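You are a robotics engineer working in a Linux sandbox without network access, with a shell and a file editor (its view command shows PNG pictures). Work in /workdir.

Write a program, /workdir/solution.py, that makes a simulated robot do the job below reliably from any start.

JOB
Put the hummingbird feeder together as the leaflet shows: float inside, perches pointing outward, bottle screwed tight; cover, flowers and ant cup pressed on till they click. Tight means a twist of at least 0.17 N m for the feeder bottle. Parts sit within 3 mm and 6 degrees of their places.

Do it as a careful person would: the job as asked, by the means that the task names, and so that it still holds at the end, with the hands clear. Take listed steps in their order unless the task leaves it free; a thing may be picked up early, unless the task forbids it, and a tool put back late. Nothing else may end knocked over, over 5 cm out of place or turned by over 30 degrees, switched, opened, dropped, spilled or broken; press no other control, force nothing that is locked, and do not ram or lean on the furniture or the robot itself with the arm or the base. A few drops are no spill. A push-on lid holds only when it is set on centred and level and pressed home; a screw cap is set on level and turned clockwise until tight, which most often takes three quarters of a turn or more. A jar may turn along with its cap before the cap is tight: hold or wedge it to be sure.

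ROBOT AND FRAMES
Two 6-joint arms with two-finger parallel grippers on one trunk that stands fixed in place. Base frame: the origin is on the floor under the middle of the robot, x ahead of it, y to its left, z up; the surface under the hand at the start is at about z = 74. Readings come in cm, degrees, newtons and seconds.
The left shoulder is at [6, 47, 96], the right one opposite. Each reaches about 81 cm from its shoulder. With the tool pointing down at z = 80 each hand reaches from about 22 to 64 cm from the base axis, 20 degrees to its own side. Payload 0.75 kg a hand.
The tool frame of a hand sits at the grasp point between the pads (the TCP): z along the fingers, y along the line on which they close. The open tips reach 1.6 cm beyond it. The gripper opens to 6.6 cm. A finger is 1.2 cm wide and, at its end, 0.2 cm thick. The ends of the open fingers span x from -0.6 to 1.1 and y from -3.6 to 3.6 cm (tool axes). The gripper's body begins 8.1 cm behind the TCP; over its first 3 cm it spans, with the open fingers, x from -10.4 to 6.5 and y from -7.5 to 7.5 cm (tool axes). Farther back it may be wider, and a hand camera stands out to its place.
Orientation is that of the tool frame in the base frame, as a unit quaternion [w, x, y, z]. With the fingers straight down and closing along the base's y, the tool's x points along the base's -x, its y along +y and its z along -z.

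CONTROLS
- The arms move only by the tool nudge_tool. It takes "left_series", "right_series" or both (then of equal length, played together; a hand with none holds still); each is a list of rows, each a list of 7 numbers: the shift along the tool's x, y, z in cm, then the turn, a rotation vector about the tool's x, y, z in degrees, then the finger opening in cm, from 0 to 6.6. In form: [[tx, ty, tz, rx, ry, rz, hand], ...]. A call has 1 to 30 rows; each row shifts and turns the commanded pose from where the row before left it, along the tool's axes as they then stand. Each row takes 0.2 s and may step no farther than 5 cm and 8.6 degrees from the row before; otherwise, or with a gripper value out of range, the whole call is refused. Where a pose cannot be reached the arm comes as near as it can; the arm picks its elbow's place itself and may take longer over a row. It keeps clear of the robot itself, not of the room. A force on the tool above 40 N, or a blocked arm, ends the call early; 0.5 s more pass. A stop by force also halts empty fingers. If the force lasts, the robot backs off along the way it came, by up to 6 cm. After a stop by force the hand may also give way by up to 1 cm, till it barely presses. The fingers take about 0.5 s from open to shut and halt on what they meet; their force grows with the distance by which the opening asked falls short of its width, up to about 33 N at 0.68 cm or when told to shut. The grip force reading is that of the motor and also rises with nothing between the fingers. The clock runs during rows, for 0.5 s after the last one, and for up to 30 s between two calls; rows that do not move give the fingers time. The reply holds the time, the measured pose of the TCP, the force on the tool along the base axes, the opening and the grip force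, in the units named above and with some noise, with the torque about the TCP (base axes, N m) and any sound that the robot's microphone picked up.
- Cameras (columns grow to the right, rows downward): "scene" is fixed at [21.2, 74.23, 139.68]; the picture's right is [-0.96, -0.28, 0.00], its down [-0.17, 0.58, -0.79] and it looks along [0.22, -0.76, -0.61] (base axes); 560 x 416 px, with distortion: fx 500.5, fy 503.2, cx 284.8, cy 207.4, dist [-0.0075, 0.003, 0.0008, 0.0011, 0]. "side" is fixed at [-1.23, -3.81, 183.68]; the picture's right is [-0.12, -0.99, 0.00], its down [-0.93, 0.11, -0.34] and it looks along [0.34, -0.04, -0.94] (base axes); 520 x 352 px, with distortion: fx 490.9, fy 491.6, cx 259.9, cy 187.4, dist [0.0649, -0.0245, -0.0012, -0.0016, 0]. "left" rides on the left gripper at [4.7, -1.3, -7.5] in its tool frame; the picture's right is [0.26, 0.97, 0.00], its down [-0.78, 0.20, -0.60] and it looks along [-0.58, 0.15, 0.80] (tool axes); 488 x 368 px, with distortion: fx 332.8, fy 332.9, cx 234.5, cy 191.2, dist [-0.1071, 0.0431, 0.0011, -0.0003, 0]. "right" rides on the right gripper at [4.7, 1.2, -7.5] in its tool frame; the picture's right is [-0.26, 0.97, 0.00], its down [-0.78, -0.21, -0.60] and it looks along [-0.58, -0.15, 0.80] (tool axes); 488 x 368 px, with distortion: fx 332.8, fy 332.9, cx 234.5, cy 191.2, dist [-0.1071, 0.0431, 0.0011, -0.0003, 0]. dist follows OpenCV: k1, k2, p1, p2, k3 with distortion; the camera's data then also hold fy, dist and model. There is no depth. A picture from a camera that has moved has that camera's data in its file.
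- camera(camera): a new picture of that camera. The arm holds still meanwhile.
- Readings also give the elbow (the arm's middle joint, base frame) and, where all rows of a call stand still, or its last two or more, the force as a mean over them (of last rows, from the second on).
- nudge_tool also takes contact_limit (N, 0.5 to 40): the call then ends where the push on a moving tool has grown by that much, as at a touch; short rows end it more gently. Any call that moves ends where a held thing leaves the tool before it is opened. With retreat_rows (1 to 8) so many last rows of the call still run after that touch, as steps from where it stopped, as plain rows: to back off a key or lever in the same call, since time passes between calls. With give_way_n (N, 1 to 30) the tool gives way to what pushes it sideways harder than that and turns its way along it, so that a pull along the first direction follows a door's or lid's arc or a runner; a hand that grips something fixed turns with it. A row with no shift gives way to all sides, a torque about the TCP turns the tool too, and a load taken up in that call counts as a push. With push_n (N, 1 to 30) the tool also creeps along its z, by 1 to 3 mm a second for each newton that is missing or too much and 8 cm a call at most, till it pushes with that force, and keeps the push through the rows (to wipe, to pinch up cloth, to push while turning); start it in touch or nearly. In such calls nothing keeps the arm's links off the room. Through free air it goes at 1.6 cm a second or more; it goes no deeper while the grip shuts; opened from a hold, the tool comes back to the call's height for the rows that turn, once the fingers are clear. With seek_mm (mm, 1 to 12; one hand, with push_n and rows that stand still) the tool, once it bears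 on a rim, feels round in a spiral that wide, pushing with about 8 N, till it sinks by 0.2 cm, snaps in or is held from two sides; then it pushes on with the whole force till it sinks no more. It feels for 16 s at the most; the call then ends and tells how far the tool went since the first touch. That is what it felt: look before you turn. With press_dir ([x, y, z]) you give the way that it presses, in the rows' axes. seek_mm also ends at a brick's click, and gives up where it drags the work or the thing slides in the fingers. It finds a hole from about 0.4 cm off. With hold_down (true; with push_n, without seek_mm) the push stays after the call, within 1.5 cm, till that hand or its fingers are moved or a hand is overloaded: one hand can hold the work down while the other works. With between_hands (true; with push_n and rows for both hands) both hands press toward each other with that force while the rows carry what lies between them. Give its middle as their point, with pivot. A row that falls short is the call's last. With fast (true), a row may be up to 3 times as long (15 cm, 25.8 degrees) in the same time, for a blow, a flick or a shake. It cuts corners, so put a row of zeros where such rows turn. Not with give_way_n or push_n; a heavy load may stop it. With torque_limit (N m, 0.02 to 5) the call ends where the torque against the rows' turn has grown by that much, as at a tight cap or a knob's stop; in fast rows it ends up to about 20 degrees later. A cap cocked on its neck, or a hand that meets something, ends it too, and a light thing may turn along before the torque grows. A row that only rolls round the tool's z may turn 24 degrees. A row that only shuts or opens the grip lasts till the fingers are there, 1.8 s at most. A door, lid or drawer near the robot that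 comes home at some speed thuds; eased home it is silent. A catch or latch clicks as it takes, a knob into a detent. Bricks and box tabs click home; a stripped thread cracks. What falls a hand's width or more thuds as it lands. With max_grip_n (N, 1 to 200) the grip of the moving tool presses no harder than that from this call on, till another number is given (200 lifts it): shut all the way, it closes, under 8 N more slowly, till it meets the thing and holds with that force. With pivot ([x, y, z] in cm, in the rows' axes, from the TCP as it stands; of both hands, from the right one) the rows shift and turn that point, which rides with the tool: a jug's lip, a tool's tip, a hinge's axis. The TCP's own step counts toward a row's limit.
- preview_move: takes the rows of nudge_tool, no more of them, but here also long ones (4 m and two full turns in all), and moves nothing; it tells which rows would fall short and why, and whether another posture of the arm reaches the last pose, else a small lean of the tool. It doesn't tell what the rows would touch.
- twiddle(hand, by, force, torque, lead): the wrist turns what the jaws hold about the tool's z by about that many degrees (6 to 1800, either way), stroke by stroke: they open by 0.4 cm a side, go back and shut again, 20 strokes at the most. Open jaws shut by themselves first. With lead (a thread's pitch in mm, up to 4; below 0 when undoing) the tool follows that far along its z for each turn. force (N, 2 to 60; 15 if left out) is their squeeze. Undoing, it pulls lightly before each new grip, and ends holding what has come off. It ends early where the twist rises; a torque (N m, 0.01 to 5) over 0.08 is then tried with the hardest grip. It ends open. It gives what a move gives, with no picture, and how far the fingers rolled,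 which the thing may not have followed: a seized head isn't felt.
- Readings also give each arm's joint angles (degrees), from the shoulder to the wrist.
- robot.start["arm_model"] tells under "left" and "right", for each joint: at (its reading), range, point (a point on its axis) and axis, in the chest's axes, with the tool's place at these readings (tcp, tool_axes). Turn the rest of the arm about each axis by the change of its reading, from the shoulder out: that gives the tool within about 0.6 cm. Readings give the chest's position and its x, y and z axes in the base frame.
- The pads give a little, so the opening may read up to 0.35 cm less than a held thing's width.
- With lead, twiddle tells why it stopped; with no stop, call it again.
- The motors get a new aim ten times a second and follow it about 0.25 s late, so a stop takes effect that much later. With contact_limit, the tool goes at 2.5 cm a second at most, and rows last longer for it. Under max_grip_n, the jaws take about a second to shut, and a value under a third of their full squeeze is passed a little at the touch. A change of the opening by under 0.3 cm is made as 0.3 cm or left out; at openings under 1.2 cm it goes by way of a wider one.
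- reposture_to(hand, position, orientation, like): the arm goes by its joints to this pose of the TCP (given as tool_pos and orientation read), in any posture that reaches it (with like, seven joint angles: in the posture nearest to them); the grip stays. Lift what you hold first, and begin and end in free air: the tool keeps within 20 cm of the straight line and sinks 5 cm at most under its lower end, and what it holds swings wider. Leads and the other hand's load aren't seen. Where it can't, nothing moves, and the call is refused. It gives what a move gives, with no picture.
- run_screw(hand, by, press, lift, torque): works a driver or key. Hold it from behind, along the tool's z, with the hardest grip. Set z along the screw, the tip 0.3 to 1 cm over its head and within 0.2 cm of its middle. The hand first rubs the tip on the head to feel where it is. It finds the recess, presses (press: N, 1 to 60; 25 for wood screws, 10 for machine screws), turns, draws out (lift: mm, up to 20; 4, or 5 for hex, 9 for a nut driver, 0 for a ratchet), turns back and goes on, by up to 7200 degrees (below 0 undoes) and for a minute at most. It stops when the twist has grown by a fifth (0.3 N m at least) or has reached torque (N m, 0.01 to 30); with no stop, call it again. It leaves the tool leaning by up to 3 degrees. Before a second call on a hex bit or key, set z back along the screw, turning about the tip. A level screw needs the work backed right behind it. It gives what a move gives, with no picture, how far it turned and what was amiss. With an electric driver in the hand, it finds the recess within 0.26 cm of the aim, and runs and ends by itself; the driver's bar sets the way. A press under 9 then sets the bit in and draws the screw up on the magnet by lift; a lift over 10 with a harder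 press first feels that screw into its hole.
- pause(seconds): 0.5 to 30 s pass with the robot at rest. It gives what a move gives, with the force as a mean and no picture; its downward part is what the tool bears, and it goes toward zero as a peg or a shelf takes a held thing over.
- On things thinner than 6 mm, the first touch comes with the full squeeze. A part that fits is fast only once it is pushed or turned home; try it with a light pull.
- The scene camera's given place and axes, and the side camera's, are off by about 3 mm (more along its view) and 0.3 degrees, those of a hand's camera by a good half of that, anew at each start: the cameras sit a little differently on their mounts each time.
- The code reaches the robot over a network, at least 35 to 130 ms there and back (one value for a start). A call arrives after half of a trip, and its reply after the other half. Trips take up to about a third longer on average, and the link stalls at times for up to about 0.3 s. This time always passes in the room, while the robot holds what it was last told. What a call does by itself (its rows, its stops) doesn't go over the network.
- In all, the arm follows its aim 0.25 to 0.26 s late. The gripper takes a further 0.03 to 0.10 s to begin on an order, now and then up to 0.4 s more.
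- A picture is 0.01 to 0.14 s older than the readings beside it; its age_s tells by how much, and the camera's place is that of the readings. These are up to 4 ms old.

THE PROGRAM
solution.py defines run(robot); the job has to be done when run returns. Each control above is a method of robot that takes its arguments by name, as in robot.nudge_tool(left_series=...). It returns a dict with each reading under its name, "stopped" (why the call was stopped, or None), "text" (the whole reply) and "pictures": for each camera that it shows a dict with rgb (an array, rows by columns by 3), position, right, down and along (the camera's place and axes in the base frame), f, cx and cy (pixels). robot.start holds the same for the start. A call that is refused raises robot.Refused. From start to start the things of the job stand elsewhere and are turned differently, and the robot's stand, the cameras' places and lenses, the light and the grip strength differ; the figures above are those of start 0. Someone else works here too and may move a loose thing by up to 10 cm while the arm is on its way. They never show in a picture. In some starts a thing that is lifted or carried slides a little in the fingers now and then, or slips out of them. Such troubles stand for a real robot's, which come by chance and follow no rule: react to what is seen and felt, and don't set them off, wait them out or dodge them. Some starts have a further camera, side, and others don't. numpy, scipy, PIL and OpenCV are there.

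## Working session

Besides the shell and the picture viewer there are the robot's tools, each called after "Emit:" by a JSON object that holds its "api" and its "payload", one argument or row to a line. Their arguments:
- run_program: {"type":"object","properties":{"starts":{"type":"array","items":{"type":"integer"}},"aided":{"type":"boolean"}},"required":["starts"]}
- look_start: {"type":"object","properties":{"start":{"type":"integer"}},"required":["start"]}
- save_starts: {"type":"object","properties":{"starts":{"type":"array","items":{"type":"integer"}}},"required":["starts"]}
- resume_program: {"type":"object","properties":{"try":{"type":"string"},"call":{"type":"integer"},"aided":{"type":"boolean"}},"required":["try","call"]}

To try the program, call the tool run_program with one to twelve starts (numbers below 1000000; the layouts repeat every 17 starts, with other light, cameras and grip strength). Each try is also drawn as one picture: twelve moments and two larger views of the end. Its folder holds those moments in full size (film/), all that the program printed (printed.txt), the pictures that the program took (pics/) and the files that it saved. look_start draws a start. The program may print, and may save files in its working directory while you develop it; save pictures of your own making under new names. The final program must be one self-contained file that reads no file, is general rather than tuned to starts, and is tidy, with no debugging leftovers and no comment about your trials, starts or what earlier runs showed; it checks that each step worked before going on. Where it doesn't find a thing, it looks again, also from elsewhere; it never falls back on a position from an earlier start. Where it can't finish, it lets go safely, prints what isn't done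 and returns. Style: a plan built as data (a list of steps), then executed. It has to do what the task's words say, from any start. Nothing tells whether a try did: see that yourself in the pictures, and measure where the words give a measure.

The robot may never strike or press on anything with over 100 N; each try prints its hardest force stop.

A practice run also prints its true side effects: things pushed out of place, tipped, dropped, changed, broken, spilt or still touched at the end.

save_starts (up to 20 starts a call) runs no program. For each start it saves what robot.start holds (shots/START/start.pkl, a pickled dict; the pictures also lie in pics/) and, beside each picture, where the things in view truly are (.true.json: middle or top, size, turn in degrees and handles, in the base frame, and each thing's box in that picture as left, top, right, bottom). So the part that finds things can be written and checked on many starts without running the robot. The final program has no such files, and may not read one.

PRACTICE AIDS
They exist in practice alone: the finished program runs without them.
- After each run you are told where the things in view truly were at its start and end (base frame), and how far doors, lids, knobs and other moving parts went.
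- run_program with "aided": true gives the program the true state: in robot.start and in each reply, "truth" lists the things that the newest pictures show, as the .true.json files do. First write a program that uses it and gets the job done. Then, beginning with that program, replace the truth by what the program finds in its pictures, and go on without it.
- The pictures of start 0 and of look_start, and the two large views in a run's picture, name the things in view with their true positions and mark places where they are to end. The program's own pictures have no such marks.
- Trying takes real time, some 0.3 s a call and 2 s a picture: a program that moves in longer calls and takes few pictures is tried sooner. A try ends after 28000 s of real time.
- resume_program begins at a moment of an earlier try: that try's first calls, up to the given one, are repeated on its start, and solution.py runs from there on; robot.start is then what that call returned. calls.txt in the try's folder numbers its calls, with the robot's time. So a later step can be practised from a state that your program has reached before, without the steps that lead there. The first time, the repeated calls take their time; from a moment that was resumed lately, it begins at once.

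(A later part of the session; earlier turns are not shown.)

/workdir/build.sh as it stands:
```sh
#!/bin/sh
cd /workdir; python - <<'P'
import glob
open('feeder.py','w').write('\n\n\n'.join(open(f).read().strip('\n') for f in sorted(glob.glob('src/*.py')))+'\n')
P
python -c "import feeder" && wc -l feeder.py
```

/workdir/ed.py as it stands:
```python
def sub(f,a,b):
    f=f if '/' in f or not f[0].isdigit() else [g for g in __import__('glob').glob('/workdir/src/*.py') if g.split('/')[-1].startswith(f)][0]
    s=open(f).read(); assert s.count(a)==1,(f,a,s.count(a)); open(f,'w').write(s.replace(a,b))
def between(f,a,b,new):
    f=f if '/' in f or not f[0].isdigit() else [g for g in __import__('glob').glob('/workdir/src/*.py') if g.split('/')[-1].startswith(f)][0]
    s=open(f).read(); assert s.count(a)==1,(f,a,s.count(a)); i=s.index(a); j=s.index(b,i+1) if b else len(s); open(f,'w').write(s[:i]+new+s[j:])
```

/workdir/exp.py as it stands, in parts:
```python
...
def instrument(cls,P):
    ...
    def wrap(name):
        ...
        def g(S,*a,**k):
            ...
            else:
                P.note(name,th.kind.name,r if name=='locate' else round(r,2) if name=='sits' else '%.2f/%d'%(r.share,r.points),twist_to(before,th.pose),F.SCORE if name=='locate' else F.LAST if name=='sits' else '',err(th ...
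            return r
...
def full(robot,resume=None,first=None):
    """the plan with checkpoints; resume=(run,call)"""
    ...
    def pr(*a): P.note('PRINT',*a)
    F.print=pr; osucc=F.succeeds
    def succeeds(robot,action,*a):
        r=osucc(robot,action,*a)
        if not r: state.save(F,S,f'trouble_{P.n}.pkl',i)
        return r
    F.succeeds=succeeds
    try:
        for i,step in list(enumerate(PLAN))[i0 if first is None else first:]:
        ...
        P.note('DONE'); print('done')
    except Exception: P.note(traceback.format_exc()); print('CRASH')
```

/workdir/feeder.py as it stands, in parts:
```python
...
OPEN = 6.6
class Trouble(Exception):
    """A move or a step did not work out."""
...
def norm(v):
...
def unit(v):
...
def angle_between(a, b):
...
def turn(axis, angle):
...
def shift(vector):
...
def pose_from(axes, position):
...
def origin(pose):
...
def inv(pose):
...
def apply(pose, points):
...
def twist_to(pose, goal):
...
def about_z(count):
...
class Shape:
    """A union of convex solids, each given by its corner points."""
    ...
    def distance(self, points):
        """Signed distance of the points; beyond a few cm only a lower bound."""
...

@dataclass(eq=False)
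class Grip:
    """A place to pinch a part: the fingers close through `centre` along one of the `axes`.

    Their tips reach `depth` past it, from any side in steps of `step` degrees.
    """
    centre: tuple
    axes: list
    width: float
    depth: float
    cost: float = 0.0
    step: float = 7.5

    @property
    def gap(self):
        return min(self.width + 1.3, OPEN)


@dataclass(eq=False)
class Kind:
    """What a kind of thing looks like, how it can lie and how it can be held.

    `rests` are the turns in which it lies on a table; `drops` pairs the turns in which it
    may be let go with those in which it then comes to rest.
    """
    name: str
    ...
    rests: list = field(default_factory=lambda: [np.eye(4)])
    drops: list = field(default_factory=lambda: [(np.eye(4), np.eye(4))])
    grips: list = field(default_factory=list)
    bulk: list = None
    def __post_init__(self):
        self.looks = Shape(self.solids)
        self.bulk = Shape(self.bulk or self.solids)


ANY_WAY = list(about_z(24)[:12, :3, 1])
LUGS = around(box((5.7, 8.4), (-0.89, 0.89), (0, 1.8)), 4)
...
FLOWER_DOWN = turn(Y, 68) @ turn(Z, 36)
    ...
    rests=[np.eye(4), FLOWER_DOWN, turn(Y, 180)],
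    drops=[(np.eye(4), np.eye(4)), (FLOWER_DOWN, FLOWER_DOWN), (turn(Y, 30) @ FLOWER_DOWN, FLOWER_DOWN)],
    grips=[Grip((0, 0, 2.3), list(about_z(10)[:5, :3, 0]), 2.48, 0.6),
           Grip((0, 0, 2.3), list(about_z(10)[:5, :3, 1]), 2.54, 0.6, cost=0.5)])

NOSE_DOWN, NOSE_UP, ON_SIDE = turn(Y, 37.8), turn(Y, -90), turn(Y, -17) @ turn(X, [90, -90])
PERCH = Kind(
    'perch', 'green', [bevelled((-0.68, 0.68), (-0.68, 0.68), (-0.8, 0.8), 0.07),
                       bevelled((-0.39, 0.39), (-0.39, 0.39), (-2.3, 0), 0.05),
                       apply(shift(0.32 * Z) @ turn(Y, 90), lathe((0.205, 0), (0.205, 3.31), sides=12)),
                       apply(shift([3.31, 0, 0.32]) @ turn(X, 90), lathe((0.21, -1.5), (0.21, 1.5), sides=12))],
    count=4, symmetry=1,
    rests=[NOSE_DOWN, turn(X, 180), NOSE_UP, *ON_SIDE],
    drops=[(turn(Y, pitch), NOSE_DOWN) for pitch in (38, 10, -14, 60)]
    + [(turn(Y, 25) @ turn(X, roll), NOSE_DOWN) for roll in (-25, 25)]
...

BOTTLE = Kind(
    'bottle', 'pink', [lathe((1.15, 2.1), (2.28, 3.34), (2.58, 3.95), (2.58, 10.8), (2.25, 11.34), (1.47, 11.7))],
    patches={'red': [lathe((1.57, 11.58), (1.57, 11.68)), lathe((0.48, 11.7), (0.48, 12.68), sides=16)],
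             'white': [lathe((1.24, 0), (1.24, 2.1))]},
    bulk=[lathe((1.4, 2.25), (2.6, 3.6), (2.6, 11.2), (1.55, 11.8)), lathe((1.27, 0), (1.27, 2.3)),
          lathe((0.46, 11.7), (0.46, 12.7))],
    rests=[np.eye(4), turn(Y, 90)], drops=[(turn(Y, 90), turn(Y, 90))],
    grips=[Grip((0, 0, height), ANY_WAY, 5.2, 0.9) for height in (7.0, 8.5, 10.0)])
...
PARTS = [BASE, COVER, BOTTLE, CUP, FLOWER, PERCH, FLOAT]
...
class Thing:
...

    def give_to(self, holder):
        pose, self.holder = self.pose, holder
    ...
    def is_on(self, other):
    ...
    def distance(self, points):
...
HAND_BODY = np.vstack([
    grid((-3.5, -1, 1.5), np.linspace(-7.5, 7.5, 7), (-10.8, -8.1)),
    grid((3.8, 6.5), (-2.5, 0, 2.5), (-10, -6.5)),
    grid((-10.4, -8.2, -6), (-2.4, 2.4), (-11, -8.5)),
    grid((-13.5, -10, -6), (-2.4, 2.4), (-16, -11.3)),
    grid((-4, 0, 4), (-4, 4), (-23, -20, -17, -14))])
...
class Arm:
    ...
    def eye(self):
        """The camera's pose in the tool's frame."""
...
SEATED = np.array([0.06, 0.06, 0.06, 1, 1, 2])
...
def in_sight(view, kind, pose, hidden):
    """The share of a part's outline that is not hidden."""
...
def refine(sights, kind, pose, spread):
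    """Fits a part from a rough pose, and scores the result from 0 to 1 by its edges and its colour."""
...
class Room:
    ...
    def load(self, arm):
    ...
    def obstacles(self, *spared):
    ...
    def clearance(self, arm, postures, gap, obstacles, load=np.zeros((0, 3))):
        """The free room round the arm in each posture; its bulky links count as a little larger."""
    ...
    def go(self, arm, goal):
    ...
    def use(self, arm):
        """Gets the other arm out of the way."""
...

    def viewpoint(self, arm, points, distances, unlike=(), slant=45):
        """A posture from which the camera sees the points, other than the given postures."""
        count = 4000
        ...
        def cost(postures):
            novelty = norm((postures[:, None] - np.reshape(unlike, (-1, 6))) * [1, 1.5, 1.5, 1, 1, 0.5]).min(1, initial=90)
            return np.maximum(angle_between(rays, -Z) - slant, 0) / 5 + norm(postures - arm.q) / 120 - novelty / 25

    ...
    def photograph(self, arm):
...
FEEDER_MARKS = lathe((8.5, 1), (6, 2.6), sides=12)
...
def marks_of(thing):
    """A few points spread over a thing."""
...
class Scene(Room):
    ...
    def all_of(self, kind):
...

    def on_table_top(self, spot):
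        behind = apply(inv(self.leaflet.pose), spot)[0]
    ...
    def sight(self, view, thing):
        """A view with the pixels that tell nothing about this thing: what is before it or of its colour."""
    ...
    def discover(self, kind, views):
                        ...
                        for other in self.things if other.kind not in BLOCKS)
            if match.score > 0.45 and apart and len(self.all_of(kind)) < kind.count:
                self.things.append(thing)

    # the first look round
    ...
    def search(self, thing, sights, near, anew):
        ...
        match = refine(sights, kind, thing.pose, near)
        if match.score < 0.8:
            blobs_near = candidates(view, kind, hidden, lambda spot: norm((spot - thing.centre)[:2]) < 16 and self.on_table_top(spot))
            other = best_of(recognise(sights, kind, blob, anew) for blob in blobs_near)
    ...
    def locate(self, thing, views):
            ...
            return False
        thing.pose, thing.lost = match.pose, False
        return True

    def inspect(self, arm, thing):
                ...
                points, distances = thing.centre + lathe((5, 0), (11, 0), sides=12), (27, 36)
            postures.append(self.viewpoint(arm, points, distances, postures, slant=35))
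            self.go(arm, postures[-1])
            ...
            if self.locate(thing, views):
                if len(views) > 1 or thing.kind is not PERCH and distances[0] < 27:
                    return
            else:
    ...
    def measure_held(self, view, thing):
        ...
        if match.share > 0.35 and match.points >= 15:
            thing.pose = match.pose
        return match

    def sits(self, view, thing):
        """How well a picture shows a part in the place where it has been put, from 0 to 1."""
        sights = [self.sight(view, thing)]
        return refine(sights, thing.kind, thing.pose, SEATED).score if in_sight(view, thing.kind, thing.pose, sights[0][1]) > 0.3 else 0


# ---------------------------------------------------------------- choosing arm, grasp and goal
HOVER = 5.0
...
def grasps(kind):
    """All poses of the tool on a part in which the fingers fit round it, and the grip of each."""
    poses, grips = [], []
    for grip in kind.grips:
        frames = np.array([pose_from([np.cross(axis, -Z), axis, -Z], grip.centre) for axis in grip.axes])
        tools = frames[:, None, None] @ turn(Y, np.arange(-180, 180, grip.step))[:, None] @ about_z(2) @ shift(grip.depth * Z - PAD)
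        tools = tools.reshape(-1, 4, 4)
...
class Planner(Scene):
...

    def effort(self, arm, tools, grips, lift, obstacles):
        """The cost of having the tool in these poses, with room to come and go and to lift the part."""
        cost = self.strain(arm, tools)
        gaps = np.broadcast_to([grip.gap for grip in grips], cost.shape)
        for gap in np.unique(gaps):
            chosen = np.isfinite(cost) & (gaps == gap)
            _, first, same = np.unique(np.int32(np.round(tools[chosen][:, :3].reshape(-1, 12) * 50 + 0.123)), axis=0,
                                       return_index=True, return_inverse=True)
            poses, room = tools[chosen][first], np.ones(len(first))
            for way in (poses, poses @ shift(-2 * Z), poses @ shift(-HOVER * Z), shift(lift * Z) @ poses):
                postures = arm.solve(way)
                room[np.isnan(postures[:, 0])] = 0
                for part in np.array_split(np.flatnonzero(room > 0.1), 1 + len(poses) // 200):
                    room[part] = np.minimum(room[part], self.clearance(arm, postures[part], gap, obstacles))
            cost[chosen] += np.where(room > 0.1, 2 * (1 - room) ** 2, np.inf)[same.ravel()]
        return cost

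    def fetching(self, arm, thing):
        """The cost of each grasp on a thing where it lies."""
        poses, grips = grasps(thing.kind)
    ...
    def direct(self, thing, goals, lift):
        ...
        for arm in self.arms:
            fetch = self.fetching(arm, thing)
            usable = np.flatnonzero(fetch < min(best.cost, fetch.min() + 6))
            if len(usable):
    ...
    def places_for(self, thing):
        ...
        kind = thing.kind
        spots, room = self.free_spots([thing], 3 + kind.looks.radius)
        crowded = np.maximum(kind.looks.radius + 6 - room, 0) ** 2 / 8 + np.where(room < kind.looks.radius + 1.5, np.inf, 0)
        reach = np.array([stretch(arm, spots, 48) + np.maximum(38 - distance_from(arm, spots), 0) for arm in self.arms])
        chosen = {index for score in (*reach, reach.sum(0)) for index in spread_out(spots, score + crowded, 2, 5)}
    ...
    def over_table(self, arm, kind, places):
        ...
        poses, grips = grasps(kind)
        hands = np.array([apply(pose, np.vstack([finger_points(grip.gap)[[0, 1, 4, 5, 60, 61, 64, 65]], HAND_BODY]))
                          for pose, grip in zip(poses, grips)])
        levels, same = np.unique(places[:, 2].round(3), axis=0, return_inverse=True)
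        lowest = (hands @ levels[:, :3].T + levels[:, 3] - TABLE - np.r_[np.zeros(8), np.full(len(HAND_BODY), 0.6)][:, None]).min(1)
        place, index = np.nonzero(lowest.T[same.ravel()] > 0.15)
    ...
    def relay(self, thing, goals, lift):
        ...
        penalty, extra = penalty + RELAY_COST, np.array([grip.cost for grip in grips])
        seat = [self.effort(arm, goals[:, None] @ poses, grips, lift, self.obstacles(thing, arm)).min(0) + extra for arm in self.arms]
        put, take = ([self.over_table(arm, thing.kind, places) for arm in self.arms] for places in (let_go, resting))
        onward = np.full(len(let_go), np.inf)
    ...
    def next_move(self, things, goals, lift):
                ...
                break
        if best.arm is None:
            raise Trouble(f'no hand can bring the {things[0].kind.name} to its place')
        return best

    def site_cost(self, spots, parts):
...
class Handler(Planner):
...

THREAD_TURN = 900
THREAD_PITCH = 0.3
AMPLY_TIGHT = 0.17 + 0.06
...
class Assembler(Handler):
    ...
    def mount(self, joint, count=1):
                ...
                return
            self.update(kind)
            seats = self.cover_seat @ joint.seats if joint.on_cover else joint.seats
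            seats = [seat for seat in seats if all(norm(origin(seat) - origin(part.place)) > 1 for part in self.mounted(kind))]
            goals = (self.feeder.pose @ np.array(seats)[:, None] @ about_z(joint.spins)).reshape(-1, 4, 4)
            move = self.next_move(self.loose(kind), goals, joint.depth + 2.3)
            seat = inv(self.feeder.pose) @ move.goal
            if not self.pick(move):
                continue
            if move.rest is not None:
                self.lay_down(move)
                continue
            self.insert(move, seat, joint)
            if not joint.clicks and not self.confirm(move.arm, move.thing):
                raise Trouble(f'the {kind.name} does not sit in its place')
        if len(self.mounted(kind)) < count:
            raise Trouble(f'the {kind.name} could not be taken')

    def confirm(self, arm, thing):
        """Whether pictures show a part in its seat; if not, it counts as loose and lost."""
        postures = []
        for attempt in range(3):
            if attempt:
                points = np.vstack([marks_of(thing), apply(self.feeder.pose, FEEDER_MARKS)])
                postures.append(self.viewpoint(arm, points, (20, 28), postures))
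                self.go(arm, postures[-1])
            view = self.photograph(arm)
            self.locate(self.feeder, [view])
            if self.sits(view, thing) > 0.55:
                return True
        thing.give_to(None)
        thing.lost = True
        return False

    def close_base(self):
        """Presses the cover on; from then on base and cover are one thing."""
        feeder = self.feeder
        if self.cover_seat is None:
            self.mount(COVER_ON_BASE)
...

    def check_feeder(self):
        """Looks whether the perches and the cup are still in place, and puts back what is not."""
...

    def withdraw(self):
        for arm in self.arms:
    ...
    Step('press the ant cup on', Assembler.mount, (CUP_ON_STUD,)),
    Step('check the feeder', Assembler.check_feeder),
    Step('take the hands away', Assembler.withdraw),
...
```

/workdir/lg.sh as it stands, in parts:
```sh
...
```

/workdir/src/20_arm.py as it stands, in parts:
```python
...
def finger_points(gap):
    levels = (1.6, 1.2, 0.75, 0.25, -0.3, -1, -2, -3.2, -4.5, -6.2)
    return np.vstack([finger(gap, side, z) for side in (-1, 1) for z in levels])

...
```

```bash
cd /workdir; for s in 0 2 6 8 12 13; do echo == $s; ./lg.sh 019_start$s 0 9999 "PRINT the perch does not go|measure_held perch|locate perch" 200 | awk '/PRINT/{f=1;next} f==1&&/measure/{printf "%s %s held %s -> ",$1,$5,$NF; f=2; next} f==2&&/locate/{print $1,$5,$NF; f=0}'; done; python - <<'E'
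import json,glob
for s in (8,9,11,16):
    T={}
    for f in glob.glob(f'shots/{s}/pics/*.true.json'):
        d=json.load(open(f)); d=d if isinstance(d,list) else d.get('things',d)
        for t in d:
            if 'perch' in t['name'] and t.get('tilt')!=38: T[tuple(t['centre'])]={k:v for k,v in t.items() if k!='box'}
    print(s,list(T.values()))
E
```

```text
== 0
== 2
== 6
== 8
== 12
== 13
8 [{'name': 'feeder perch', 'centre': [29.5, -17.9, 75.5], 'size': [4.2, 3.0, 3.1], 'yaw': -52.0, 'tilt': 180, 'foot_top_z': [74.0, 77.1]}, {'name': 'perch block', 'centre': [36.4, -22.7, 74.9], 'size': [20.0, 7.0, 1.8], 'yaw': -89.0, 'tilt': 0, 'foot_top_z': [74.0, 75.8]}]
9 [{'name': 'feeder perch', 'centre': [27.6, -11.6, 75.3], 'size': [4.2, 3.0, 3.1], 'yaw': -17.0, 'tilt': 10, 'foot_top_z': [73.4, 77.2]}, {'name': 'perch block', 'centre': [31.2, -9.6, 74.9], 'size': [20.0, 7.0, 1.8], 'yaw': -105.0, 'tilt': 0, 'foot_top_z': [74.0, 75.8]}]
11 [{'name': 'feeder perch', 'centre': [38.1, -23.6, 75.3], 'size': [4.2, 3.0, 3.1], 'yaw': 166.0, 'tilt': 10, 'foot_top_z': [73.4, 77.2]}, {'name': 'perch block', 'centre': [33.8, -22.8, 74.9], 'size': [20.0, 7.0, 1.8], 'yaw': -100.0, 'tilt': 0, 'foot_top_z': [74.0, 75.8]}]
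16 [{'name': 'feeder perch', 'centre': [34.2, -2.6, 75.1], 'size': [4.2, 3.0, 3.1], 'yaw': 177.0, 'tilt': 90, 'foot_top_z': [73.2, 77.0]}, {'name': 'perch block', 'centre': [28.5, -13.0, 74.9], 'size': [20.0, 7.0, 1.8], 'yaw': -90.0, 'tilt': 0, 'foot_top_z': [74.0, 75.8]}]
```

```bash
cd /workdir; ./lg.sh 019_start6 389 400 "PRINT|perch" 150; ./lg.sh 019_start6 0 9999 "PRINT the perch" | head; python - <<'E'
import re
for s in (0,2,6,8,12,13):
    f=0; out=[]
    for l in open(f'runs/019_start{s}/log.txt'):
        if 'does not go home' in l: f=1
        elif f==1 and 'measure_held' in l: out.append(l.split()[0]+' held '+l.split()[-1]); f=2
        elif f==2 and 'locate perch' in l: out[-1]+=' -> '+l.split()[-1]; f=0
    print(s,out)
E
```

```text
[390 t=509] PRINT the perch does not go home
[394 t=514] measure_held perch 1.00/161 [0.02 0.05 0.02 -0.13 -0.18 0.06] ERR [1.1 -0.1 0.2] tilt 35/34
[400 t=529] locate perch True [-0.66 -2.68 -1.2 99.18 -16.27 10.46] score 0.76 share 0.72 pts 80 ERR [1.1 -0.1 0.1] tilt 90/90
0 ['[612 held 38/38 -> 38/38']
2 ['[393 held 9/9 -> 37/38', '[496 held 39/40 -> 38/38', '[649 held 34/34 -> 37/38', '[762 held 38/38 -> 38/38', '[923 held 38/37 -> 38/38']
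6 ['[394 held 35/34 -> 90/90', '[565 held 35/34 -> 90/90', '[697 held 38/37 -> 38/38', '[811 held 38/37 -> 38/38']
8 ['[488 held 10/20 -> 37/38']
12 ['[437 held 39/36 -> 37/38', '[547 held 38/36 -> 38/38', '[653 held 38/37 -> 37/38', '[755 held 38/37 -> 37/38', '[881 held 38/37 -> 38/38', '[992 held 38/37 -> 38/38']
13 ['[375 held 38/36 -> 38/38']
```

```bash
cd /workdir; ./lg.sh 019_start0 770 885 "STEP|sits|locate|SINK|STROKE|PRINT|send" 135 | cut -c1-135 | sed -E 's/ERR//; s/tilt.*//' | head -40
```

```text
[770 t=1005] locate feeder True [-0.01 0.08 -0.03 0.01 0.04 -0.24] score 0.92 share 0.89 pts 131  [0.6 -0.1 0.] 
[774 t=1011] locate feeder True [0.06 -0.04 -0. -0.02 -0.04 0.47] score 0.98 share 0.96 pts 76  [0.7 -0.1 0.] 
[784 t=1030] STROKE 288 0.00 z 82.97
[787 t=1038] locate feeder True [-0. 0.09 0. -0. -0. 1.02] score 0.96 share 0.95 pts 78  [0.7 -0.2 0.] 
[796 t=1054] STROKE 288 0.00 z 83.06
[799 t=1062] locate feeder True [0.09 0.17 -0. -0.01 0. -0.29] score 0.98 share 1.00 pts 71  [0.7 -0.2 0.] 
[810 t=1082] STROKE 288 0.00 z 82.88
[813 t=1090] locate feeder True [0.16 0.05 -0. 0.01 0. 0.49] score 0.98 share 1.00 pts 73  [0.7 -0.2 0.] 
[821 t=1099] send right 24 {'torque_limit': 0.12} gap 5.06 F [0.6, 0.0, -0.4] T [0.13, -0.04, -0.06] {'stopped': 'stopped in row 3 (rig
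[834 t=1111] STROKE 34 0.27 z 83.66
[835 t=1114] STEP 15 press the ant cup on
[837 t=1116] locate feeder True [-0.03 0.44 0.01 -0.02 -0.01 -3.97] score 0.91 share 0.87 pts 148  [0.6 -0.2 0.] 
[839 t=1120] locate ant cup True [-0.17 0.05 0.15 0.12 -0.15 0.18] score 0.97 share 0.97 pts 155  [0.7 -0.2 0.2] 
[842 t=1122] locate ant cup True [-0.01 0.02 0.01 0.04 -0.13 0.05] score 0.96 share 0.95 pts 320  [0.7 -0.1 0.2] 
[848 t=1130] locate feeder True [0.06 -0. -0. 0.03 0.03 0.] score 0.88 share 0.85 pts 70  [0.6 -0.2 0.] 
[851 t=1132] locate feeder True [-0.03 -0.06 0.01 -0.01 -0.02 -0.1] score 0.94 share 0.92 pts 61  [0.6 -0.3 0.] 
[861 t=1143] SINK 0.08 snapped 1 0:-0.07,-0.00,0.84/2 0:-0.06,-0.01,0.21/7 0:0.04,0.07,0.21/4 1:0.07,0.09,0.19/16 5:0.07,0.08,0.18/17 8
[863 t=1146] STEP 16 check the feeder
[864 t=1146] locate feeder True [0.02 0.06 0. 0.01 -0.01 -0.08] score 0.93 share 0.94 pts 60  [0.6 -0.2 0.] 
[864 t=1146] sits perch 0.92 [0. 0. 0. 0. 0. 0.] share 0.97 pts 36  [0.7 -0.2 0.1] 
[865 t=1146] locate feeder True [-0.01 0.01 -0.01 -0. -0. -0.06] score 0.93 share 0.94 pts 59  [0.6 -0.2 0.] 
[865 t=1146] sits perch 0 [0. 0. 0. -0. -0. -0.] share 0.94 pts 59  [0.6 -0.2 0.1] 
[867 t=1150] locate feeder True [-0.03 0.03 0.05 0.01 -0.01 0.28] score 0.91 share 0.87 pts 132  [0.6 -0.2 0.1] 
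[867 t=1150] sits perch 0.86 [0. 0. 0. -0. 0. 0.] share 0.88 pts 84  [0.6 -0.2 0.1] 
[868 t=1150] locate feeder True [-0.01 0.01 0.01 0. -0. 0.13] score 0.91 share 0.87 pts 132  [0.6 -0.2 0.1] 
[868 t=1150] sits perch 0.85 [0. 0. 0. -0. -0. -0.] share 0.88 pts 75  [0.6 -0.1 0.1] 
[869 t=1150] locate feeder True [-0.01 0. 0. 0. -0.02 0.03] score 0.92 share 0.89 pts 134  [0.6 -0.1 0.1] 
[869 t=1150] sits perch 0 [0. 0. 0. 0. 0. 0.] share 0.89 pts 134  [0.5 -0.1 0.1] 
[871 t=1153] locate feeder True [0.02 -0.01 0. -0.02 0.02 -0.02] score 0.94 share 0.91 pts 149  [0.6 -0.2 0.1] 
[871 t=1153] sits perch 0 [0. 0. 0. -0. -0. 0.] share 0.91 pts 149  [0.5 -0.1 0.1] 
[873 t=1157] locate feeder True [0. -0.02 0.05 0.03 -0.02 -0.08] score 0.95 share 0.94 pts 148  [0.6 -0.2 0.1] 
[873 t=1157] sits perch 0 [0. 0. 0. -0. -0. 0.] share 0.94 pts 148  [0.6 -0.1 0.2] 
[875 t=1163] locate perch True [-0.07 -0.02 -0.12 -0.77 0.39 0.59] score 0.86 share 0.86 pts 113  [0.5 -0.2 0.] 
[877 t=1165] locate perch True [-0.01 -0. -0. 0.72 -0.17 0.04] score 0.81 share 0.79 pts 200  [0.4 -0.1 0.] 
[881 t=1179] locate perch True [-0.35 0.95 -1.78 69.44 165.9 -0.12] score 0.62 share 0.64 pts 74  [0.1 0.8 -0.2] 
[881 t=1179] PRINT no hand can bring the perch to its place
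[883 t=1186] locate feeder False [0. 0. -0.14 -0.03 0.04 0.] score 0.00 share 0.00 pts 0  [0.6 -0.2 0.] 
[883 t=1186] sits perch 0 [0. 0. 0. 0. 0. -0.] share 0.00 pts 0  [0.6 -0.2 0.] 
[885 t=1190] locate feeder True [0.02 -0. 0.13 0. -0. -0.24] score 0.84 share 0.72 pts 123  [0.6 -0.2 0.1] 
[885 t=1190] sits perch 0.81 [0. 0. 0. 0. 0. -0.] share 0.79 pts 74  [0.7 -0.2 0.1] 
```

```bash
cd /workdir; cat > /tmp/p.py <<'E'
from ed import *
between('10','''@dataclass(eq=False)
class Grip:''','''@dataclass(eq=False)
class Kind:''','''@dataclass(eq=False)
class Grip:
    """A place to pinch a part: the fingers close through `centre` along one of the `axes`.

    Their tips reach `depth` past it, from any side in steps of `step` degrees.
    A grip that is not `firm` serves to carry a part, but not to push it into its seat.
    """
    centre: tuple
    axes: list
    width: float
    depth: float
    cost: float = 0.0
    step: float = 7.5
    firm: bool = True

    @property
    def gap(self):
        return min(self.width + (1.3 if self.firm else 0.9), OPEN)


''')
between('10','''    drops=[(turn(Y, pitch), NOSE_DOWN) for pitch in (38, 10''','''BOTTLE = Kind(''','''    drops=[(turn(Y, pitch), NOSE_DOWN) for pitch in (38, 10, -14, 60)] + [(turn(Y, pitch), NOSE_UP) for pitch in (-90, -112)],
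    grips=[Grip((0, 0, 0), [Y], 1.3, 0.5, step=5),
           Grip((0, 0, 0), [Y], 1.3, 0.1, cost=1, step=10, firm=False),
           Grip((0, 0, -1.65), [X, Y], 0.75, 0.25, cost=2, step=10, firm=False),
           Grip((1.9, 0, 0.32), list(turn(X, np.arange(0, 180, 15))[:, :3, 1]), 0.4, 0.4, cost=2, step=15, firm=False)])

''')
sub('10','''2.54, 0.6, cost=0.5)])''','''2.54, 0.6, cost=0.5),
           Grip((0, 0, 1.35), list(about_z(10)[:5, :3, 1]), 1.42, 0.35, cost=2, firm=False)])''')
sub('20','''    levels = (1.6, 1.2, 0.75, 0.25, -0.3, -1, -2, -3.2, -4.5, -6.2)
''','''    levels = (*np.linspace(1.6, -2, 11), -2.6, -3.4, -4.5, -6.2)
''')
sub('70','''        frames = np.array([pose_from([np.cross(axis, -Z), axis, -Z], grip.centre) for axis in grip.axes])
''','''        across = unit(np.cross(Z + 1e-6 * Y, grip.axes))
        frames = np.array([pose_from([x, y, np.cross(x, y)], grip.centre) for x, y in zip(across, grip.axes)])
''')
between('70','''    def effort(self''','''    def fetching(''','''    def effort(self, arm, tools, grips, lift, obstacles):
        """The cost of having the tool in these poses, with room to come and go, to shut and to lift the part."""
        cost, mounted = self.strain(arm, tools), [thing for thing in obstacles if thing.holder is self.feeder]
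        for grip in set(grips):
            chosen = np.isfinite(cost) & [other is grip for other in grips]
            _, first, same = np.unique(np.int32(np.round(tools[chosen][:, :3].reshape(-1, 12) * 50 + 0.123)), axis=0,
                                       return_index=True, return_inverse=True)
            poses, room = tools[chosen][first], np.ones(len(first))
            checks = [(way, grip.gap, obstacles, 0) for way in
                      (poses, poses @ shift(-2 * Z), poses @ shift(-HOVER * Z), shift(lift * Z) @ poses)]
            for way, gap, things, margin in checks + [(poses, grip.width, mounted, 0.1)] * bool(mounted):
                postures = arm.solve(way)
                room[np.isnan(postures[:, 0])] = 0
                for part in np.array_split(np.flatnonzero(room > 0.1), 1 + len(poses) // 200):
                    room[part] = np.minimum(room[part], self.clearance(arm, postures[part], gap, things) - margin)
            cost[chosen] += np.where(room > 0.1, 2 * (1 - room) ** 2, np.inf)[same.ravel()]
        return cost

''')
sub('70','''            fetch = self.fetching(arm, thing)
            usable''','''            fetch = np.where([grip.firm for grip in grips], self.fetching(arm, thing), np.inf)
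            usable''')
sub('70','''        hands = np.array([apply(pose, np.vstack([finger_points(grip.gap)[[0, 1, 4, 5, 60, 61, 64, 65]], HAND_BODY]))
''','''        hands = np.array([apply(pose, np.vstack([finger(grip.gap, -1, 1.6), finger(grip.gap, 1, 1.6), HAND_BODY]))
''')
sub('70','np.r_[np.zeros(8), np.full','np.r_[np.zeros(12), np.full')
sub('70','''        seat = [self.effort(arm, goals[:, None] @ poses, grips, lift, self.obstacles(thing, arm)).min(0) + extra for arm in self.arms]
''','''        firm, seat = [grip for grip in grips if grip.firm], np.full((2, len(grips)), np.inf)
        for k, arm in enumerate(self.arms):
            seat[k, :len(firm)] = self.effort(arm, goals[:, None] @ poses[:len(firm)], firm, lift, self.obstacles(thing, arm)).min(0)
''')
sub('70','''    """All poses of the tool on a part in which the fingers fit round it, and the grip of each."""''','''    """All poses of the tool on a part in which the fingers fit round it, and the grip of each; firm grips come first."""''')
E
python /tmp/p.py; ./build.sh; python - <<'E'
from h4 import *
import time
for k in PARTS[1:]: print(k.name,[sum(g is h for h in grasps(k)[1]) for g in k.grips])
E
time python h4.py | sed 's/np.float64//g; s/array//g'
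```

```text
1930 feeder.py
cover [552]
bottle [1152, 1104, 888]
ant cup [1152]
flower [480, 480, 240]
perch [134, 66, 80, 200]
float [576]
019_start3 feeder [30.18  6.5  74.06]
   [36.82 24.78 75.24] up [-0. -0. -1.] fetch [(2.1), (inf)] seat [([0.12]), ([0.36])] | direct inf  | relay 16.1 left w1.42 tilts 30,52 to [45.48 65.41 75.49] up [-0.8   0.58 -0.14]
019_start9 feeder [40.32 19.98 74.03]
   [58.19 -8.83 74.56] up [-0.61 -0.    0.79] fetch [(inf), (5.3)] seat [([0.11, 0.1 ]), ([ inf, 5.51])] | direct inf  | relay 13.8 right w0.4 tilts 26,26 to [27.98  7.34 76.02] up [-0.62  0.    0.79]
   [ 28.26 -11.88  75.55] up [ 0.  0. -1.] fetch [(3.7), (2.8)] seat [([0.11, 0.1 ]), ([ inf, 5.51])] | direct inf  | relay 22.8 right w0.75 tilts 30,38 to [ 39.33 -26.84  74.9 ] up [ 0.93  0.   -0.37]
019_start8 feeder [35.1   1.11 73.94]
   [ 29.25 -17.94  75.55] up [-0.  0. -1.] fetch [(inf), (1.0)] seat [([0.13]), ([1.94])] | direct inf  | relay 22.0 right w0.75 tilts 30,38 to [ 49.01 -40.75  74.9 ] up [ 0.93  0.   -0.37]
019_start6 feeder [31.06 -0.01 74.07]
   [27.1  12.6  75.17] up [ 0.25 -0.97 -0.02] fetch [(2.5), (3.2)] seat [([0.37, 0.17]), ([0.17, 0.74])] | direct inf  | relay inf 
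   [43.27  0.82 74.92] up [ 0.2  -0.98 -0.  ] fetch [(3.1), (3.6)] seat [([0.37, 0.17]), ([0.17, 0.74])] | direct inf  | relay 16.1 right w0.4 tilts 30,58 to [ 51.17 -55.01  76.31] up [0.24 0.   0.97]
019_start13 feeder [27.99  3.05 74.  ]
   [39.88  1.81 75.21] up [ 0.27  0.96 -0.  ] fetch [(2.3), (2.6)] seat [([0.4]), ([0.15])] | direct inf  | relay 15.2 right w0.4 tilts 29,58 to [ 49.04 -51.94  76.31] up [0.24 0.   0.97]
real	0m17.325s
user	0m16.635s
sys	0m0.299s
```

```bash
cd /workdir; cat > /tmp/p.py <<'E'
from ed import *
sub('10','''    `rests` are the turns in which it lies on a table; `drops` pairs the turns in which it
    may be let go with those in which it then comes to rest.
''','''    `rests` are the turns in which it lies on a table, the usual one first; `topples` pairs further
    turns in which it may be let go with those in which it then comes to rest.
''')
sub('10','''    drops: list = field(default_factory=lambda: [(np.eye(4), np.eye(4))])
''','''    topples: list = field(default_factory=list)
''')
sub('10','''        self.bulk = Shape(self.bulk or self.solids)
''','''        self.bulk = Shape(self.bulk or self.solids)
        steady = [rest for rest in self.rests if apply(rest, self.bulk.points)[:, 2].max() < 8]
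        self.drops = [(rest, rest) for rest in steady] + self.topples
''')
sub('10','''    drops=[(np.eye(4), np.eye(4)), (FLOWER_DOWN, FLOWER_DOWN), (turn(Y, 30) @ FLOWER_DOWN, FLOWER_DOWN)],''','''    topples=[(turn(Y, 30) @ FLOWER_DOWN, FLOWER_DOWN)],''')
sub('10','''    drops=[(turn(Y, pitch), NOSE_DOWN) for pitch in (38, 10, -14, 60)] + [(turn(Y, pitch), NOSE_UP) for pitch in (-90, -112)],''','''    topples=[(turn(Y, pitch), NOSE_DOWN) for pitch in (10, -14, 60)] + [(turn(Y, -112), NOSE_UP)],''')
sub('10','''rests=[np.eye(4), turn(Y, 90)], drops=[(turn(Y, 90), turn(Y, 90))],''','''rests=[np.eye(4), turn(Y, 90)],''')
sub('70','''self.free_spots([thing], 3 + kind.looks.radius)''','''self.free_spots([thing], 5 + kind.looks.radius)''')
sub('70','''        reach = np.array([stretch(arm, spots, 48)''','''        crowded += norm(spots - thing.centre) / 60
        reach = np.array([stretch(arm, spots, 48)''')
sub('70','''        if best.arm is None:
''','''        if best.arm is None:
            for thing in things:
                thing.lost = True
''')
sub('50','''    def viewpoint(self, arm, points, distances, unlike=(), slant=45):
        """A posture from which the camera sees the points, other than the given postures."""''','''    def viewpoint(self, arm, points, distances, unlike=(), slant=45, past=()):
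        """A posture from which the camera sees the points, `past` some tall things, other than the given postures."""''')
sub('50','''            return np.maximum(angle_between(rays, -Z) - slant, 0) / 5 + norm''','''            sight_lines = points.mean(0) - rays[:, None] * np.arange(2, 20, 2)[:, None]
            blocked = sum(5 * (thing.distance(sight_lines).min(1) < 1.5) for thing in past)
            return blocked + np.maximum(angle_between(rays, -Z) - slant, 0) / 5 + norm''')
sub('60','''            if match.score > 0.45 and apart and len(self.all_of(kind)) < kind.count:
''','''            if match.score > 0.45 and apart and len(self.all_of(kind)) < kind.count:
                thing.lost = match.score < 0.65 or thing.lies_oddly
''')
sub('10','''    def give_to(self''','''    @property
    def lies_oddly(self):
        return self.kind is not BOTTLE and angle_between(self.pose[2, :3], self.kind.rests[0][2, :3]) > 15

    def give_to(self''')
sub('60','''        if match.score < 0.8:
''','''        if match.score < 0.8 or thing.lost and thing is not self.feeder:
''')
sub('60','''        thing.pose, thing.lost = match.pose, False
        return True''','''        thing.pose = match.pose
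        return True''')
sub('60','''distances, postures, slant=35))''','''distances, postures, 35, self.tall_things(thing)))''')
sub('60','''                if len(views) > 1 or thing.kind is not PERCH and distances[0] < 27:
                    return''','''                if len(views) > 1 or thing.kind is not PERCH and not thing.lies_oddly and distances[0] < 27:
                    thing.lost = False
                    return''')
sub('60','''    def on_table_top(self''','''    def tall_things(self, beside):
        return [bottle for bottle in self.all_of(BOTTLE) if not bottle.is_on(beside)]

    def on_table_top(self''')
between('60','''    def sits(self''',None,'''    def sits(self, view, thing):
        """Whether a picture shows a part in the place where it has been put; None if that place is hidden."""
        view, hidden = self.sight(view, thing)
        if in_sight(view, thing.kind, thing.pose, hidden) > 0.3:
            return refine([(view, hidden)], thing.kind, thing.pose, SEATED).score > 0.55
''')
between('90','''            self.update(kind)
            seats =''','''    def close_base(''','''            self.update(kind)
            seats = self.cover_seat @ joint.seats if joint.on_cover else joint.seats
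            seats = [seat for seat in seats if all(norm(origin(seat) - origin(part.place)) > 1 for part in self.mounted(kind))]
            goals = (self.feeder.pose @ np.array(seats)[:, None] @ about_z(joint.spins)).reshape(-1, 4, 4)
            seated = [part for part in self.loose(kind) if norm(twist_to(part.pose, goals) / SEATED_WITHIN).min() < 1]
            if seated and not joint.clicks:
                seated[0].give_to(self.feeder)
                continue
            move = self.next_move(self.loose(kind), goals, joint.depth + 2.3)
            seat = inv(self.feeder.pose) @ move.goal
            if not self.pick(move):
                continue
            if move.rest is not None:
                self.lay_down(move)
                continue
            self.insert(move, seat, joint)
            if not joint.clicks and not self.confirm(move.arm, move.thing):
                raise Trouble(f'the {kind.name} does not sit in its place')
        if len(self.mounted(kind)) < count:
            raise Trouble(f'the {kind.name} could not be taken')

    def confirm(self, arm, thing):
        """Looks at a part in its seat; if two pictures show that it is not there, it counts as loose and lost."""
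        postures, verdicts = [], []
        while True not in verdicts and verdicts.count(False) < 2 and len(verdicts) < 6:
            if verdicts:
                points = np.vstack([marks_of(thing), apply(self.feeder.pose, FEEDER_MARKS)])
                postures.append(self.viewpoint(arm, points[:-12], (20, 28), postures, past=self.tall_things(thing)))
                self.go(arm, postures[-1])
            view = self.photograph(arm)
            verdicts.append(self.sits(view, thing) if self.locate(self.feeder, [view]) else None)
        if True not in verdicts and False in verdicts:
            thing.give_to(None)
            thing.lost = True
        return not thing.lost

''')
sub('90','''                points = np.vstack([marks_of(thing), apply(self.feeder.pose, FEEDER_MARKS)])
                postures.append(self.viewpoint(arm, points[:-12], (20, 28)''','''                points = np.vstack([marks_of(thing), apply(self.feeder.pose, FEEDER_MARKS[:12])])
                postures.append(self.viewpoint(arm, points, (20, 28)''')
sub('90','''THREAD_TURN = 900
''','''SEATED_WITHIN = np.array([0.35, 0.35, 0.35, 8, 8, 15])
THREAD_TURN = 900
''')
between('90','''    def check_feeder(''','''    def withdraw(''','''    def check_perches(self):
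        """Looks whether the perches, which fit loosely, are still in place, and puts back any that is not."""
        arm = self.nearest_arm(self.feeder)
        self.use(arm)
        for perch in self.mounted(PERCH):
            self.confirm(arm, perch)
        self.mount(PERCH_IN_LUG, PERCH.count)

''')
sub('90',"Step('check the feeder', Assembler.check_feeder)","Step('check the perches', Assembler.check_perches)")
f='/workdir/exp.py'
sub(f,"r if name=='locate' else round(r,2) if name=='sits' else","r if name in('locate','sits') else")
sub(f,"""        if not r: state.save(F,S,f'trouble_{P.n}.pkl',i)
""","""        if not r:
            state.save(F,S,f'trouble_{P.n}.pkl',i); count.append(i)
            if count.count(i)>3 or P.clock>1500: raise RuntimeError('enough')
""")
sub(f,"F.print=pr;","F.print=pr; count=[];")
sub(f,"print('CRASH')","print('CRASH',PLAN[i].name,traceback.format_exc()[-60:])")
E
python /tmp/p.py; ./build.sh; grep -n "lost" src/*.py | cut -c1-170;  time python h4.py | sed 's/np.float64//g; s/array//g' | cut -d'|' -f3
```

```text
1950 feeder.py
src/10_parts.py:128:        self.kind, self.holder, self.place, self.lost = kind, None, pose, False
src/60_scene.py:66:                thing.lost = match.score < 0.65 or thing.lies_oddly
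src/60_scene.py:141:        if match.score < 0.8 or thing.lost and thing is not self.feeder:
src/60_scene.py:174:                    thing.lost = False
src/70_planner.py:168:                thing.lost = True
src/80_skills.py:43:            thing.lost = True
src/80_skills.py:74:        thing.lost = True
src/80_skills.py:98:                move.thing.pose, move.thing.lost, self.move = on_table(move.thing.kind, move.thing.pose), True, None
src/90_assembly.py:52:        for thing in [thing for thing in self.things if thing.lost]:
src/90_assembly.py:88:        """Looks at a part in its seat; if two pictures show that it is not there, it counts as loose and lost."""
src/90_assembly.py:99:            thing.lost = True
src/90_assembly.py:100:        return not thing.lost
src/90_assembly.py:160:        feeder.lost = True
019_start3 feeder [30.18  6.5  74.06]
 relay 16.5 left w1.42 tilts 30,52 to [35.81 23.8  75.49] up [-0.8   0.58 -0.14]
019_start9 feeder [40.32 19.98 74.03]
 relay 13.8 right w0.4 tilts 26,26 to [30.08  9.01 76.03] up [-0.61  0.    0.79]
 relay 23.6 right w0.75 tilts 30,38 to [ 41.5  -19.13  74.9 ] up [ 0.93  0.   -0.37]
019_start8 feeder [35.1   1.11 73.94]
 relay 22.8 right w0.75 tilts 30,38 to [ 48.93 -28.44  74.9 ] up [ 0.93  0.   -0.37]
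019_start6 feeder [31.06 -0.01 74.07]
 relay 20.9 left w0.4 tilts 1,2 to [29.06 14.86 74.83] up [ 0.29 -0.96  0.  ]
 relay 16.7 right w0.4 tilts 30,58 to [ 46.46 -33.01  76.31] up [0.24 0.   0.97]
019_start13 feeder [27.99  3.05 74.  ]
 relay 15.7 right w0.4 tilts 29,58 to [ 47.81 -30.14  76.31] up [0.24 0.   0.97]
real	0m20.602s
user	0m20.168s
sys	0m0.360s
```

```bash
cd /workdir; ./lg.sh 019_start0 130 215 "STEP|MOVE|PRINT|SINK|locate base|measure" 175 | sed -E 's/score//; s/share//; s/tilt [0-9]+.[0-9]+$//' | head -32;  ./lg.sh 019_start3 72 84 "MOVE|PRINT|grip|locate" 175
```

```text
[149 t=238] SINK -0.06 snapped 0 0:0.06,0.13,0.93/0 0:0.03,0.15,0.61/0 0:0.03,-0.00,0.63/-0 1:0.05,-0.05,0.58/4 1:0.05,-0.04,0.58/4 1:0.06,-0.04,0.55/2 1:0.15,-0.15,0.54/3 1:0
[152 t=243] measure_held cover 0.71/127 [0.12 -0.1 0.21 -3.19 -2.88 0.9] ERR [0.3 0.2 0.] 
[152 t=243] locate base True [0.16 -0.26 0.02 0.03 -0.06 -0.11]  0.92  0.86 pts 73 ERR [0.6 0.2 0.] 
[155 t=247] measure_held cover 0.87/126 [0.02 -0.06 0. -0.26 -0.25 -0.21] ERR [0.3 0.3 -0.1] 
[155 t=247] locate base False [0. 0. -0.02 -0.03 0.06 0.]  0.00  0.00 pts 0 ERR [0.6 0.2 0.] 
[180 t=273] SINK 0.14 snapped 0 0:0.18,-0.24,1.39/-0 1:0.00,0.09,0.76/-0 1:0.10,0.03,0.58/0 1:0.15,-0.02,0.57/2 1:0.27,-0.21,0.56/0 1:0.29,-0.21,0.52/7 1:0.24,-0.21,0.56/0 1:0
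[183 t=275] measure_held cover 0.70/100 [0.07 -0.07 0.05 -3.6 -3.34 1.18] ERR [0.3 0.3 -0.] 
[183 t=275] locate base True [-0.03 -0.05 -0. -0. -0.03 2.65]  0.97  0.96 pts 53 ERR [0.4 0.2 -0.] 
[183 t=275] PRINT the left arm cannot reach that far
[187 t=281] measure_held cover 0.79/176 [-0. 0.02 -0.06 -0.05 -0.43 0.32] ERR [-0.1 0.3 -0.] 
[192 t=288] MOVE next_move 2.5 cover left w 3.9 tilts 29 30 from [43.42 10.77 75.5] up [-0.01 0. 1.] to [46.42 -6.9 76.02] 
[202 t=304] measure_held cover 0.60/125 [0.01 -0.1 0.05 0.31 -0.42 0.36] ERR [-0. 0.1 -0.2] 
[204 t=310] measure_held cover 0.83/115 [-0.13 0.06 -0.21 -0.26 -0.2 -0.07] ERR [0.2 0.4 -0.] 
[204 t=310] locate base False [0. 0. 0. 0. 0.03 0.]  0.00  0.00 pts 0 ERR [0.4 0.2 0.] 
[206 t=313] locate base True [-0.19 0.1 -0.18 -0.02 -0.02 -1.7]  0.91  0.85 pts 189 ERR [0.2 0.3 -0.2] 
[208 t=317] measure_held cover 0.86/119 [0.03 -0.02 0.19 -0.46 -0.19 0.01] ERR [0.2 0.5 -0.] 
[208 t=317] locate base False [0. 0. 0.18 0.02 0.02 0.]  0.00  0.00 pts 0 ERR [0.2 0.3 0.] 
[210 t=320] locate base True [0.06 -0.01 -0.19 0.15 -0.07 -0.25]  0.95  0.90 pts 171 ERR [0.3 0.3 -0.2] 
[212 t=323] measure_held cover 0.87/119 [0. 0. -0.08 -0.11 0.04 0.03] ERR [0.2 0.5 -0.1] 
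[212 t=323] locate base False [0. 0. 0.19 -0.15 0.07 0.]  0.00  0.00 pts 0 ERR [0.3 0.3 0.] 
[214 t=328] locate base True [-0.04 -0.09 -0.18 0.1 -0.05 -0.2]  0.95  0.91 pts 206 ERR [0.2 0.2 -0.2] 
[72 t=116] MOVE next_move 0.5 float left w 1.45 tilts 7 7 from [29.09 37.04 74.9] up [0. 0. 1.] to [27.75 12.49 74.42] 
[74 t=130] locate float True [-0.06 0.02 0.09 -0.06 0.41 0.06] score 0.94 share 0.90 pts 139 ERR [-0.3 -0.1 0.1] tilt 0/0
[77 t=132] locate float False [0. 0. 0. -0. 0. -0.] score 0.45 share 0.46 pts 142 ERR [7.1 2.6 0.1] tilt 0/0
[77 t=132] locate float True [-0. -0. 0.03 0.05 0.02 0.12] score 0.94 share 0.91 pts 141 ERR [7.1 2.6 0.1] tilt 0/0
[79 t=134] grip left 0.0 [-0.2 -0.8 1.6] 26.1
[81 t=136] PRINT the fingers missed the float
[83 t=138] locate float False [0. 0. 0. -0. -0. -0.] score 0.00 share 0.00 pts 0 ERR [7.1 2.6 0.1] tilt 0/0
[83 t=138] locate float False [0. 0. 0. -0. -0. -0.] score 0.00 share 0.00 pts 0 ERR [7.1 2.6 0.1] tilt 0/0
```

```bash
cd /workdir; ./lg.sh 019_start0 100 250 "SINK" 900 | sed -n 2,4p; ./lg.sh 019_start0 110 135 "MOVE|measure|locate base" 175; for s in 2 3 6 8 9 12 13; do ./lg.sh 019_start$s 0 9999 "SINK" 400 | sed -n 2p; done
```

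```text
[180 t=273] SINK 0.14 snapped 0 0:0.18,-0.24,1.39/-0 1:0.00,0.09,0.76/-0 1:0.10,0.03,0.58/0 1:0.15,-0.02,0.57/2 1:0.27,-0.21,0.56/0 1:0.29,-0.21,0.52/7 1:0.24,-0.21,0.56/0 1:0.17,-0.30,0.26/6 1:0.13,-0.17,0.24/2 1:0.19,-0.27,0.23/11 5:0.19,-0.28,0.23/8 8:0.21,-0.29,0.21/12 12:0.22,-0.28,0.20/17 15:0.22,-0.29,0.19/19 19:0.23,-0.30,0.18/20 22:0.26,-0.31,0.17/25 26:0.26,-0.31,0.16/24 29:0.27,-0.32,0.16/29 33:0.29,-0.33,0.14/33 0:0.24,-0.33,0.21/8
[238 t=354] SINK -0.23 snapped 1 0:0.10,-0.10,1.08/1 0:0.07,-0.02,0.84/0 0:0.10,-0.07,0.83/0 1:-0.08,0.18,0.17/-0 1:0.11,-0.10,0.10/1 1:0.15,-0.18,0.09/4 3:0.19,-0.20,0.05/5 6:0.21,-0.27,-0.02/10 6:0.24,-0.27,-0.03/12 10:0.22,-0.27,-0.03/12 13:0.21,-0.25,-0.04/15 17:0.26,-0.34,-0.06/19 20:0.30,-0.39,-0.23/21 0:0.42,-0.53,-0.18/1
[110 t=183] measure_held cover 0.55/127 [0.04 -0.16 0.05 0.89 -0.61 0.05] ERR [-0. 0.2 -0.1] tilt 1/0
[112 t=188] measure_held cover 0.89/126 [-0.08 0. -0.07 -0.56 -0.35 0.11] ERR [0.3 0.4 -0.] tilt 0/1
[112 t=188] locate base False [0. 0. 0.03 0.08 0.08 -0.] score 0.00 share 0.00 pts 0 ERR [0.7 -0.2 0.] tilt 0/0
[114 t=193] locate base True [-0.33 0.51 -0.06 0.02 -0.14 0.2] score 0.96 share 0.94 pts 178 ERR [0.3 0.3 -0.1] tilt 0/0
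[116 t=198] measure_held cover 0.79/120 [0.01 -0. 0. 0.01 0.28 0.79] ERR [0.4 0.3 -0.2] tilt 5/5
[116 t=198] locate base False [0. 0. 0.06 -0.02 0.14 0.] score 0.99 share 1.00 pts 32 ERR [0.3 0.3 0.] tilt 0/0
[118 t=202] locate base True [-0.1 -0.18 -0.1 0.12 -0.07 -0.35] score 0.95 share 0.92 pts 180 ERR [0.2 0.1 -0.1] tilt 0/0
[120 t=207] measure_held cover 0.76/122 [0. -0.01 -0. 0.34 0.07 -0.98] ERR [0.3 0.1 -0.1] tilt 7/8
[120 t=207] locate base True [0.47 0.09 0.12 -0.09 0.04 -0.74] score 0.93 share 0.88 pts 79 ERR [0.7 0.2 0.] tilt 0/0
[123 t=211] measure_held cover 0.90/124 [-0.02 0.03 0.02 -0.39 -0.33 0.05] ERR [0.3 0.4 -0.1] tilt 1/1
[123 t=211] locate base False [0. 0. -0.01 -0.03 0.04 0.] score 0.00 share 0.00 pts 0 ERR [0.7 0.2 0.] tilt 0/0
[121 t=182] SINK -0.01 snapped 1 0:-0.05,-0.01,0.87/1 0:-0.12,0.07,0.56/0 0:-0.13,0.13,0.23/1 0:-0.05,-0.01,0.19/5 1:0.11,-0.18,0.15/7 5:0.11,-0.18,0.12/13 8:0.13,-0.18,0.12/15 12:0.13,-0.17,0.12/16 15:0.12,-0.16,0.12/20 19:0.10,-0.11,-0.01/21 0:0.07,-0.13,-0.02/5
[149 t=209] SINK 0.18 snapped 0 0:-0.11,-0.05,2.43/1 0:-0.09,0.01,2.24/1 0:-0.03,0.02,2.05/1 0:-0.01,-0.01,1.99/1 0:-0.03,0.02,1.85/1 0:-0.06,0.03,1.70/0 0:0.05,-0.04,1.43/1 0:0.08,-0.03,1.21/1 0:0.04,-0.05,1.01/2 0:0.07,-0.02,0.76/1 0:-0.01,0.10,0.41/1 0:0.08,-0.05,0.33/1 0:0.10,-0.06,0.30/1 1:0.07,-0.03,0.18/4 1:0.08,-0.03,0.18/6 0:0.05,-0.06,0.18/0
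[137 t=210] SINK 0.06 snapped 1 0:-0.06,0.10,0.64/-0 0:0.00,-0.00,0.31/0 0:0.01,-0.02,0.19/4 0:0.01,-0.03,0.19/5 1:0.05,-0.07,0.18/7 5:0.13,-0.21,0.12/15 8:0.15,-0.21,0.13/16 12:0.16,-0.20,0.13/18 15:0.15,-0.21,0.06/22 0:0.13,-0.25,0.05/3
[136 t=200] SINK 0.08 snapped 1 0:0.05,-0.11,1.07/-1 1:-0.05,0.03,1.05/-1 1:0.12,0.05,0.94/0 1:0.14,-0.01,0.76/0 1:0.13,0.08,0.57/-0 1:0.12,0.04,0.52/1 1:-0.00,0.04,0.20/9 1:0.01,0.03,0.20/9 5:0.00,0.03,0.19/11 8:0.00,0.04,0.18/11 12:-0.01,0.05,0.18/13 15:-0.01,0.04,0.17/15 19:-0.01,0.04,0.17/18 22:0.04,-0.02,0.08/27 0:-0.02,0.04,0.14/0
[132 t=216] SINK -0.06 snapped 1 0:0.23,-0.10,0.93/-0 0:0.03,0.06,0.67/-0 0:-0.05,0.10,0.44/1 0:0.13,-0.09,0.24/0 0:0.12,-0.10,0.16/4 0:0.14,-0.11,0.14/6 3:0.15,-0.11,0.14/8 7:0.19,-0.14,0.11/16 10:0.19,-0.14,0.10/18 14:0.20,-0.14,0.10/20 17:0.23,-0.10,-0.06/25 0:0.23,-0.11,-0.04/8
[138 t=200] SINK -0.06 snapped 1 0:0.05,0.07,0.57/-0 0:0.08,0.04,0.23/-0 0:0.14,0.02,0.18/6 3:0.23,-0.07,0.18/9 7:0.26,-0.13,0.17/13 10:0.28,-0.18,0.17/17 14:0.39,-0.26,0.16/19 17:0.41,-0.27,0.14/23 21:0.39,-0.27,-0.06/22 0:0.38,-0.27,-0.06/8
[130 t=185] SINK -0.01 snapped 1 0:-0.01,0.05,0.89/0 0:-0.07,0.13,0.58/0 0:-0.06,0.12,0.28/-1 0:0.02,-0.03,0.14/5 0:0.02,-0.03,0.14/8 3:0.02,-0.03,0.13/10 7:0.02,-0.03,0.13/14 10:0.03,-0.05,0.11/19 14:0.03,-0.05,0.11/20 17:0.03,-0.05,0.10/22 21:0.01,0.02,-0.01/24 0:0.00,0.03,0.01/2
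```

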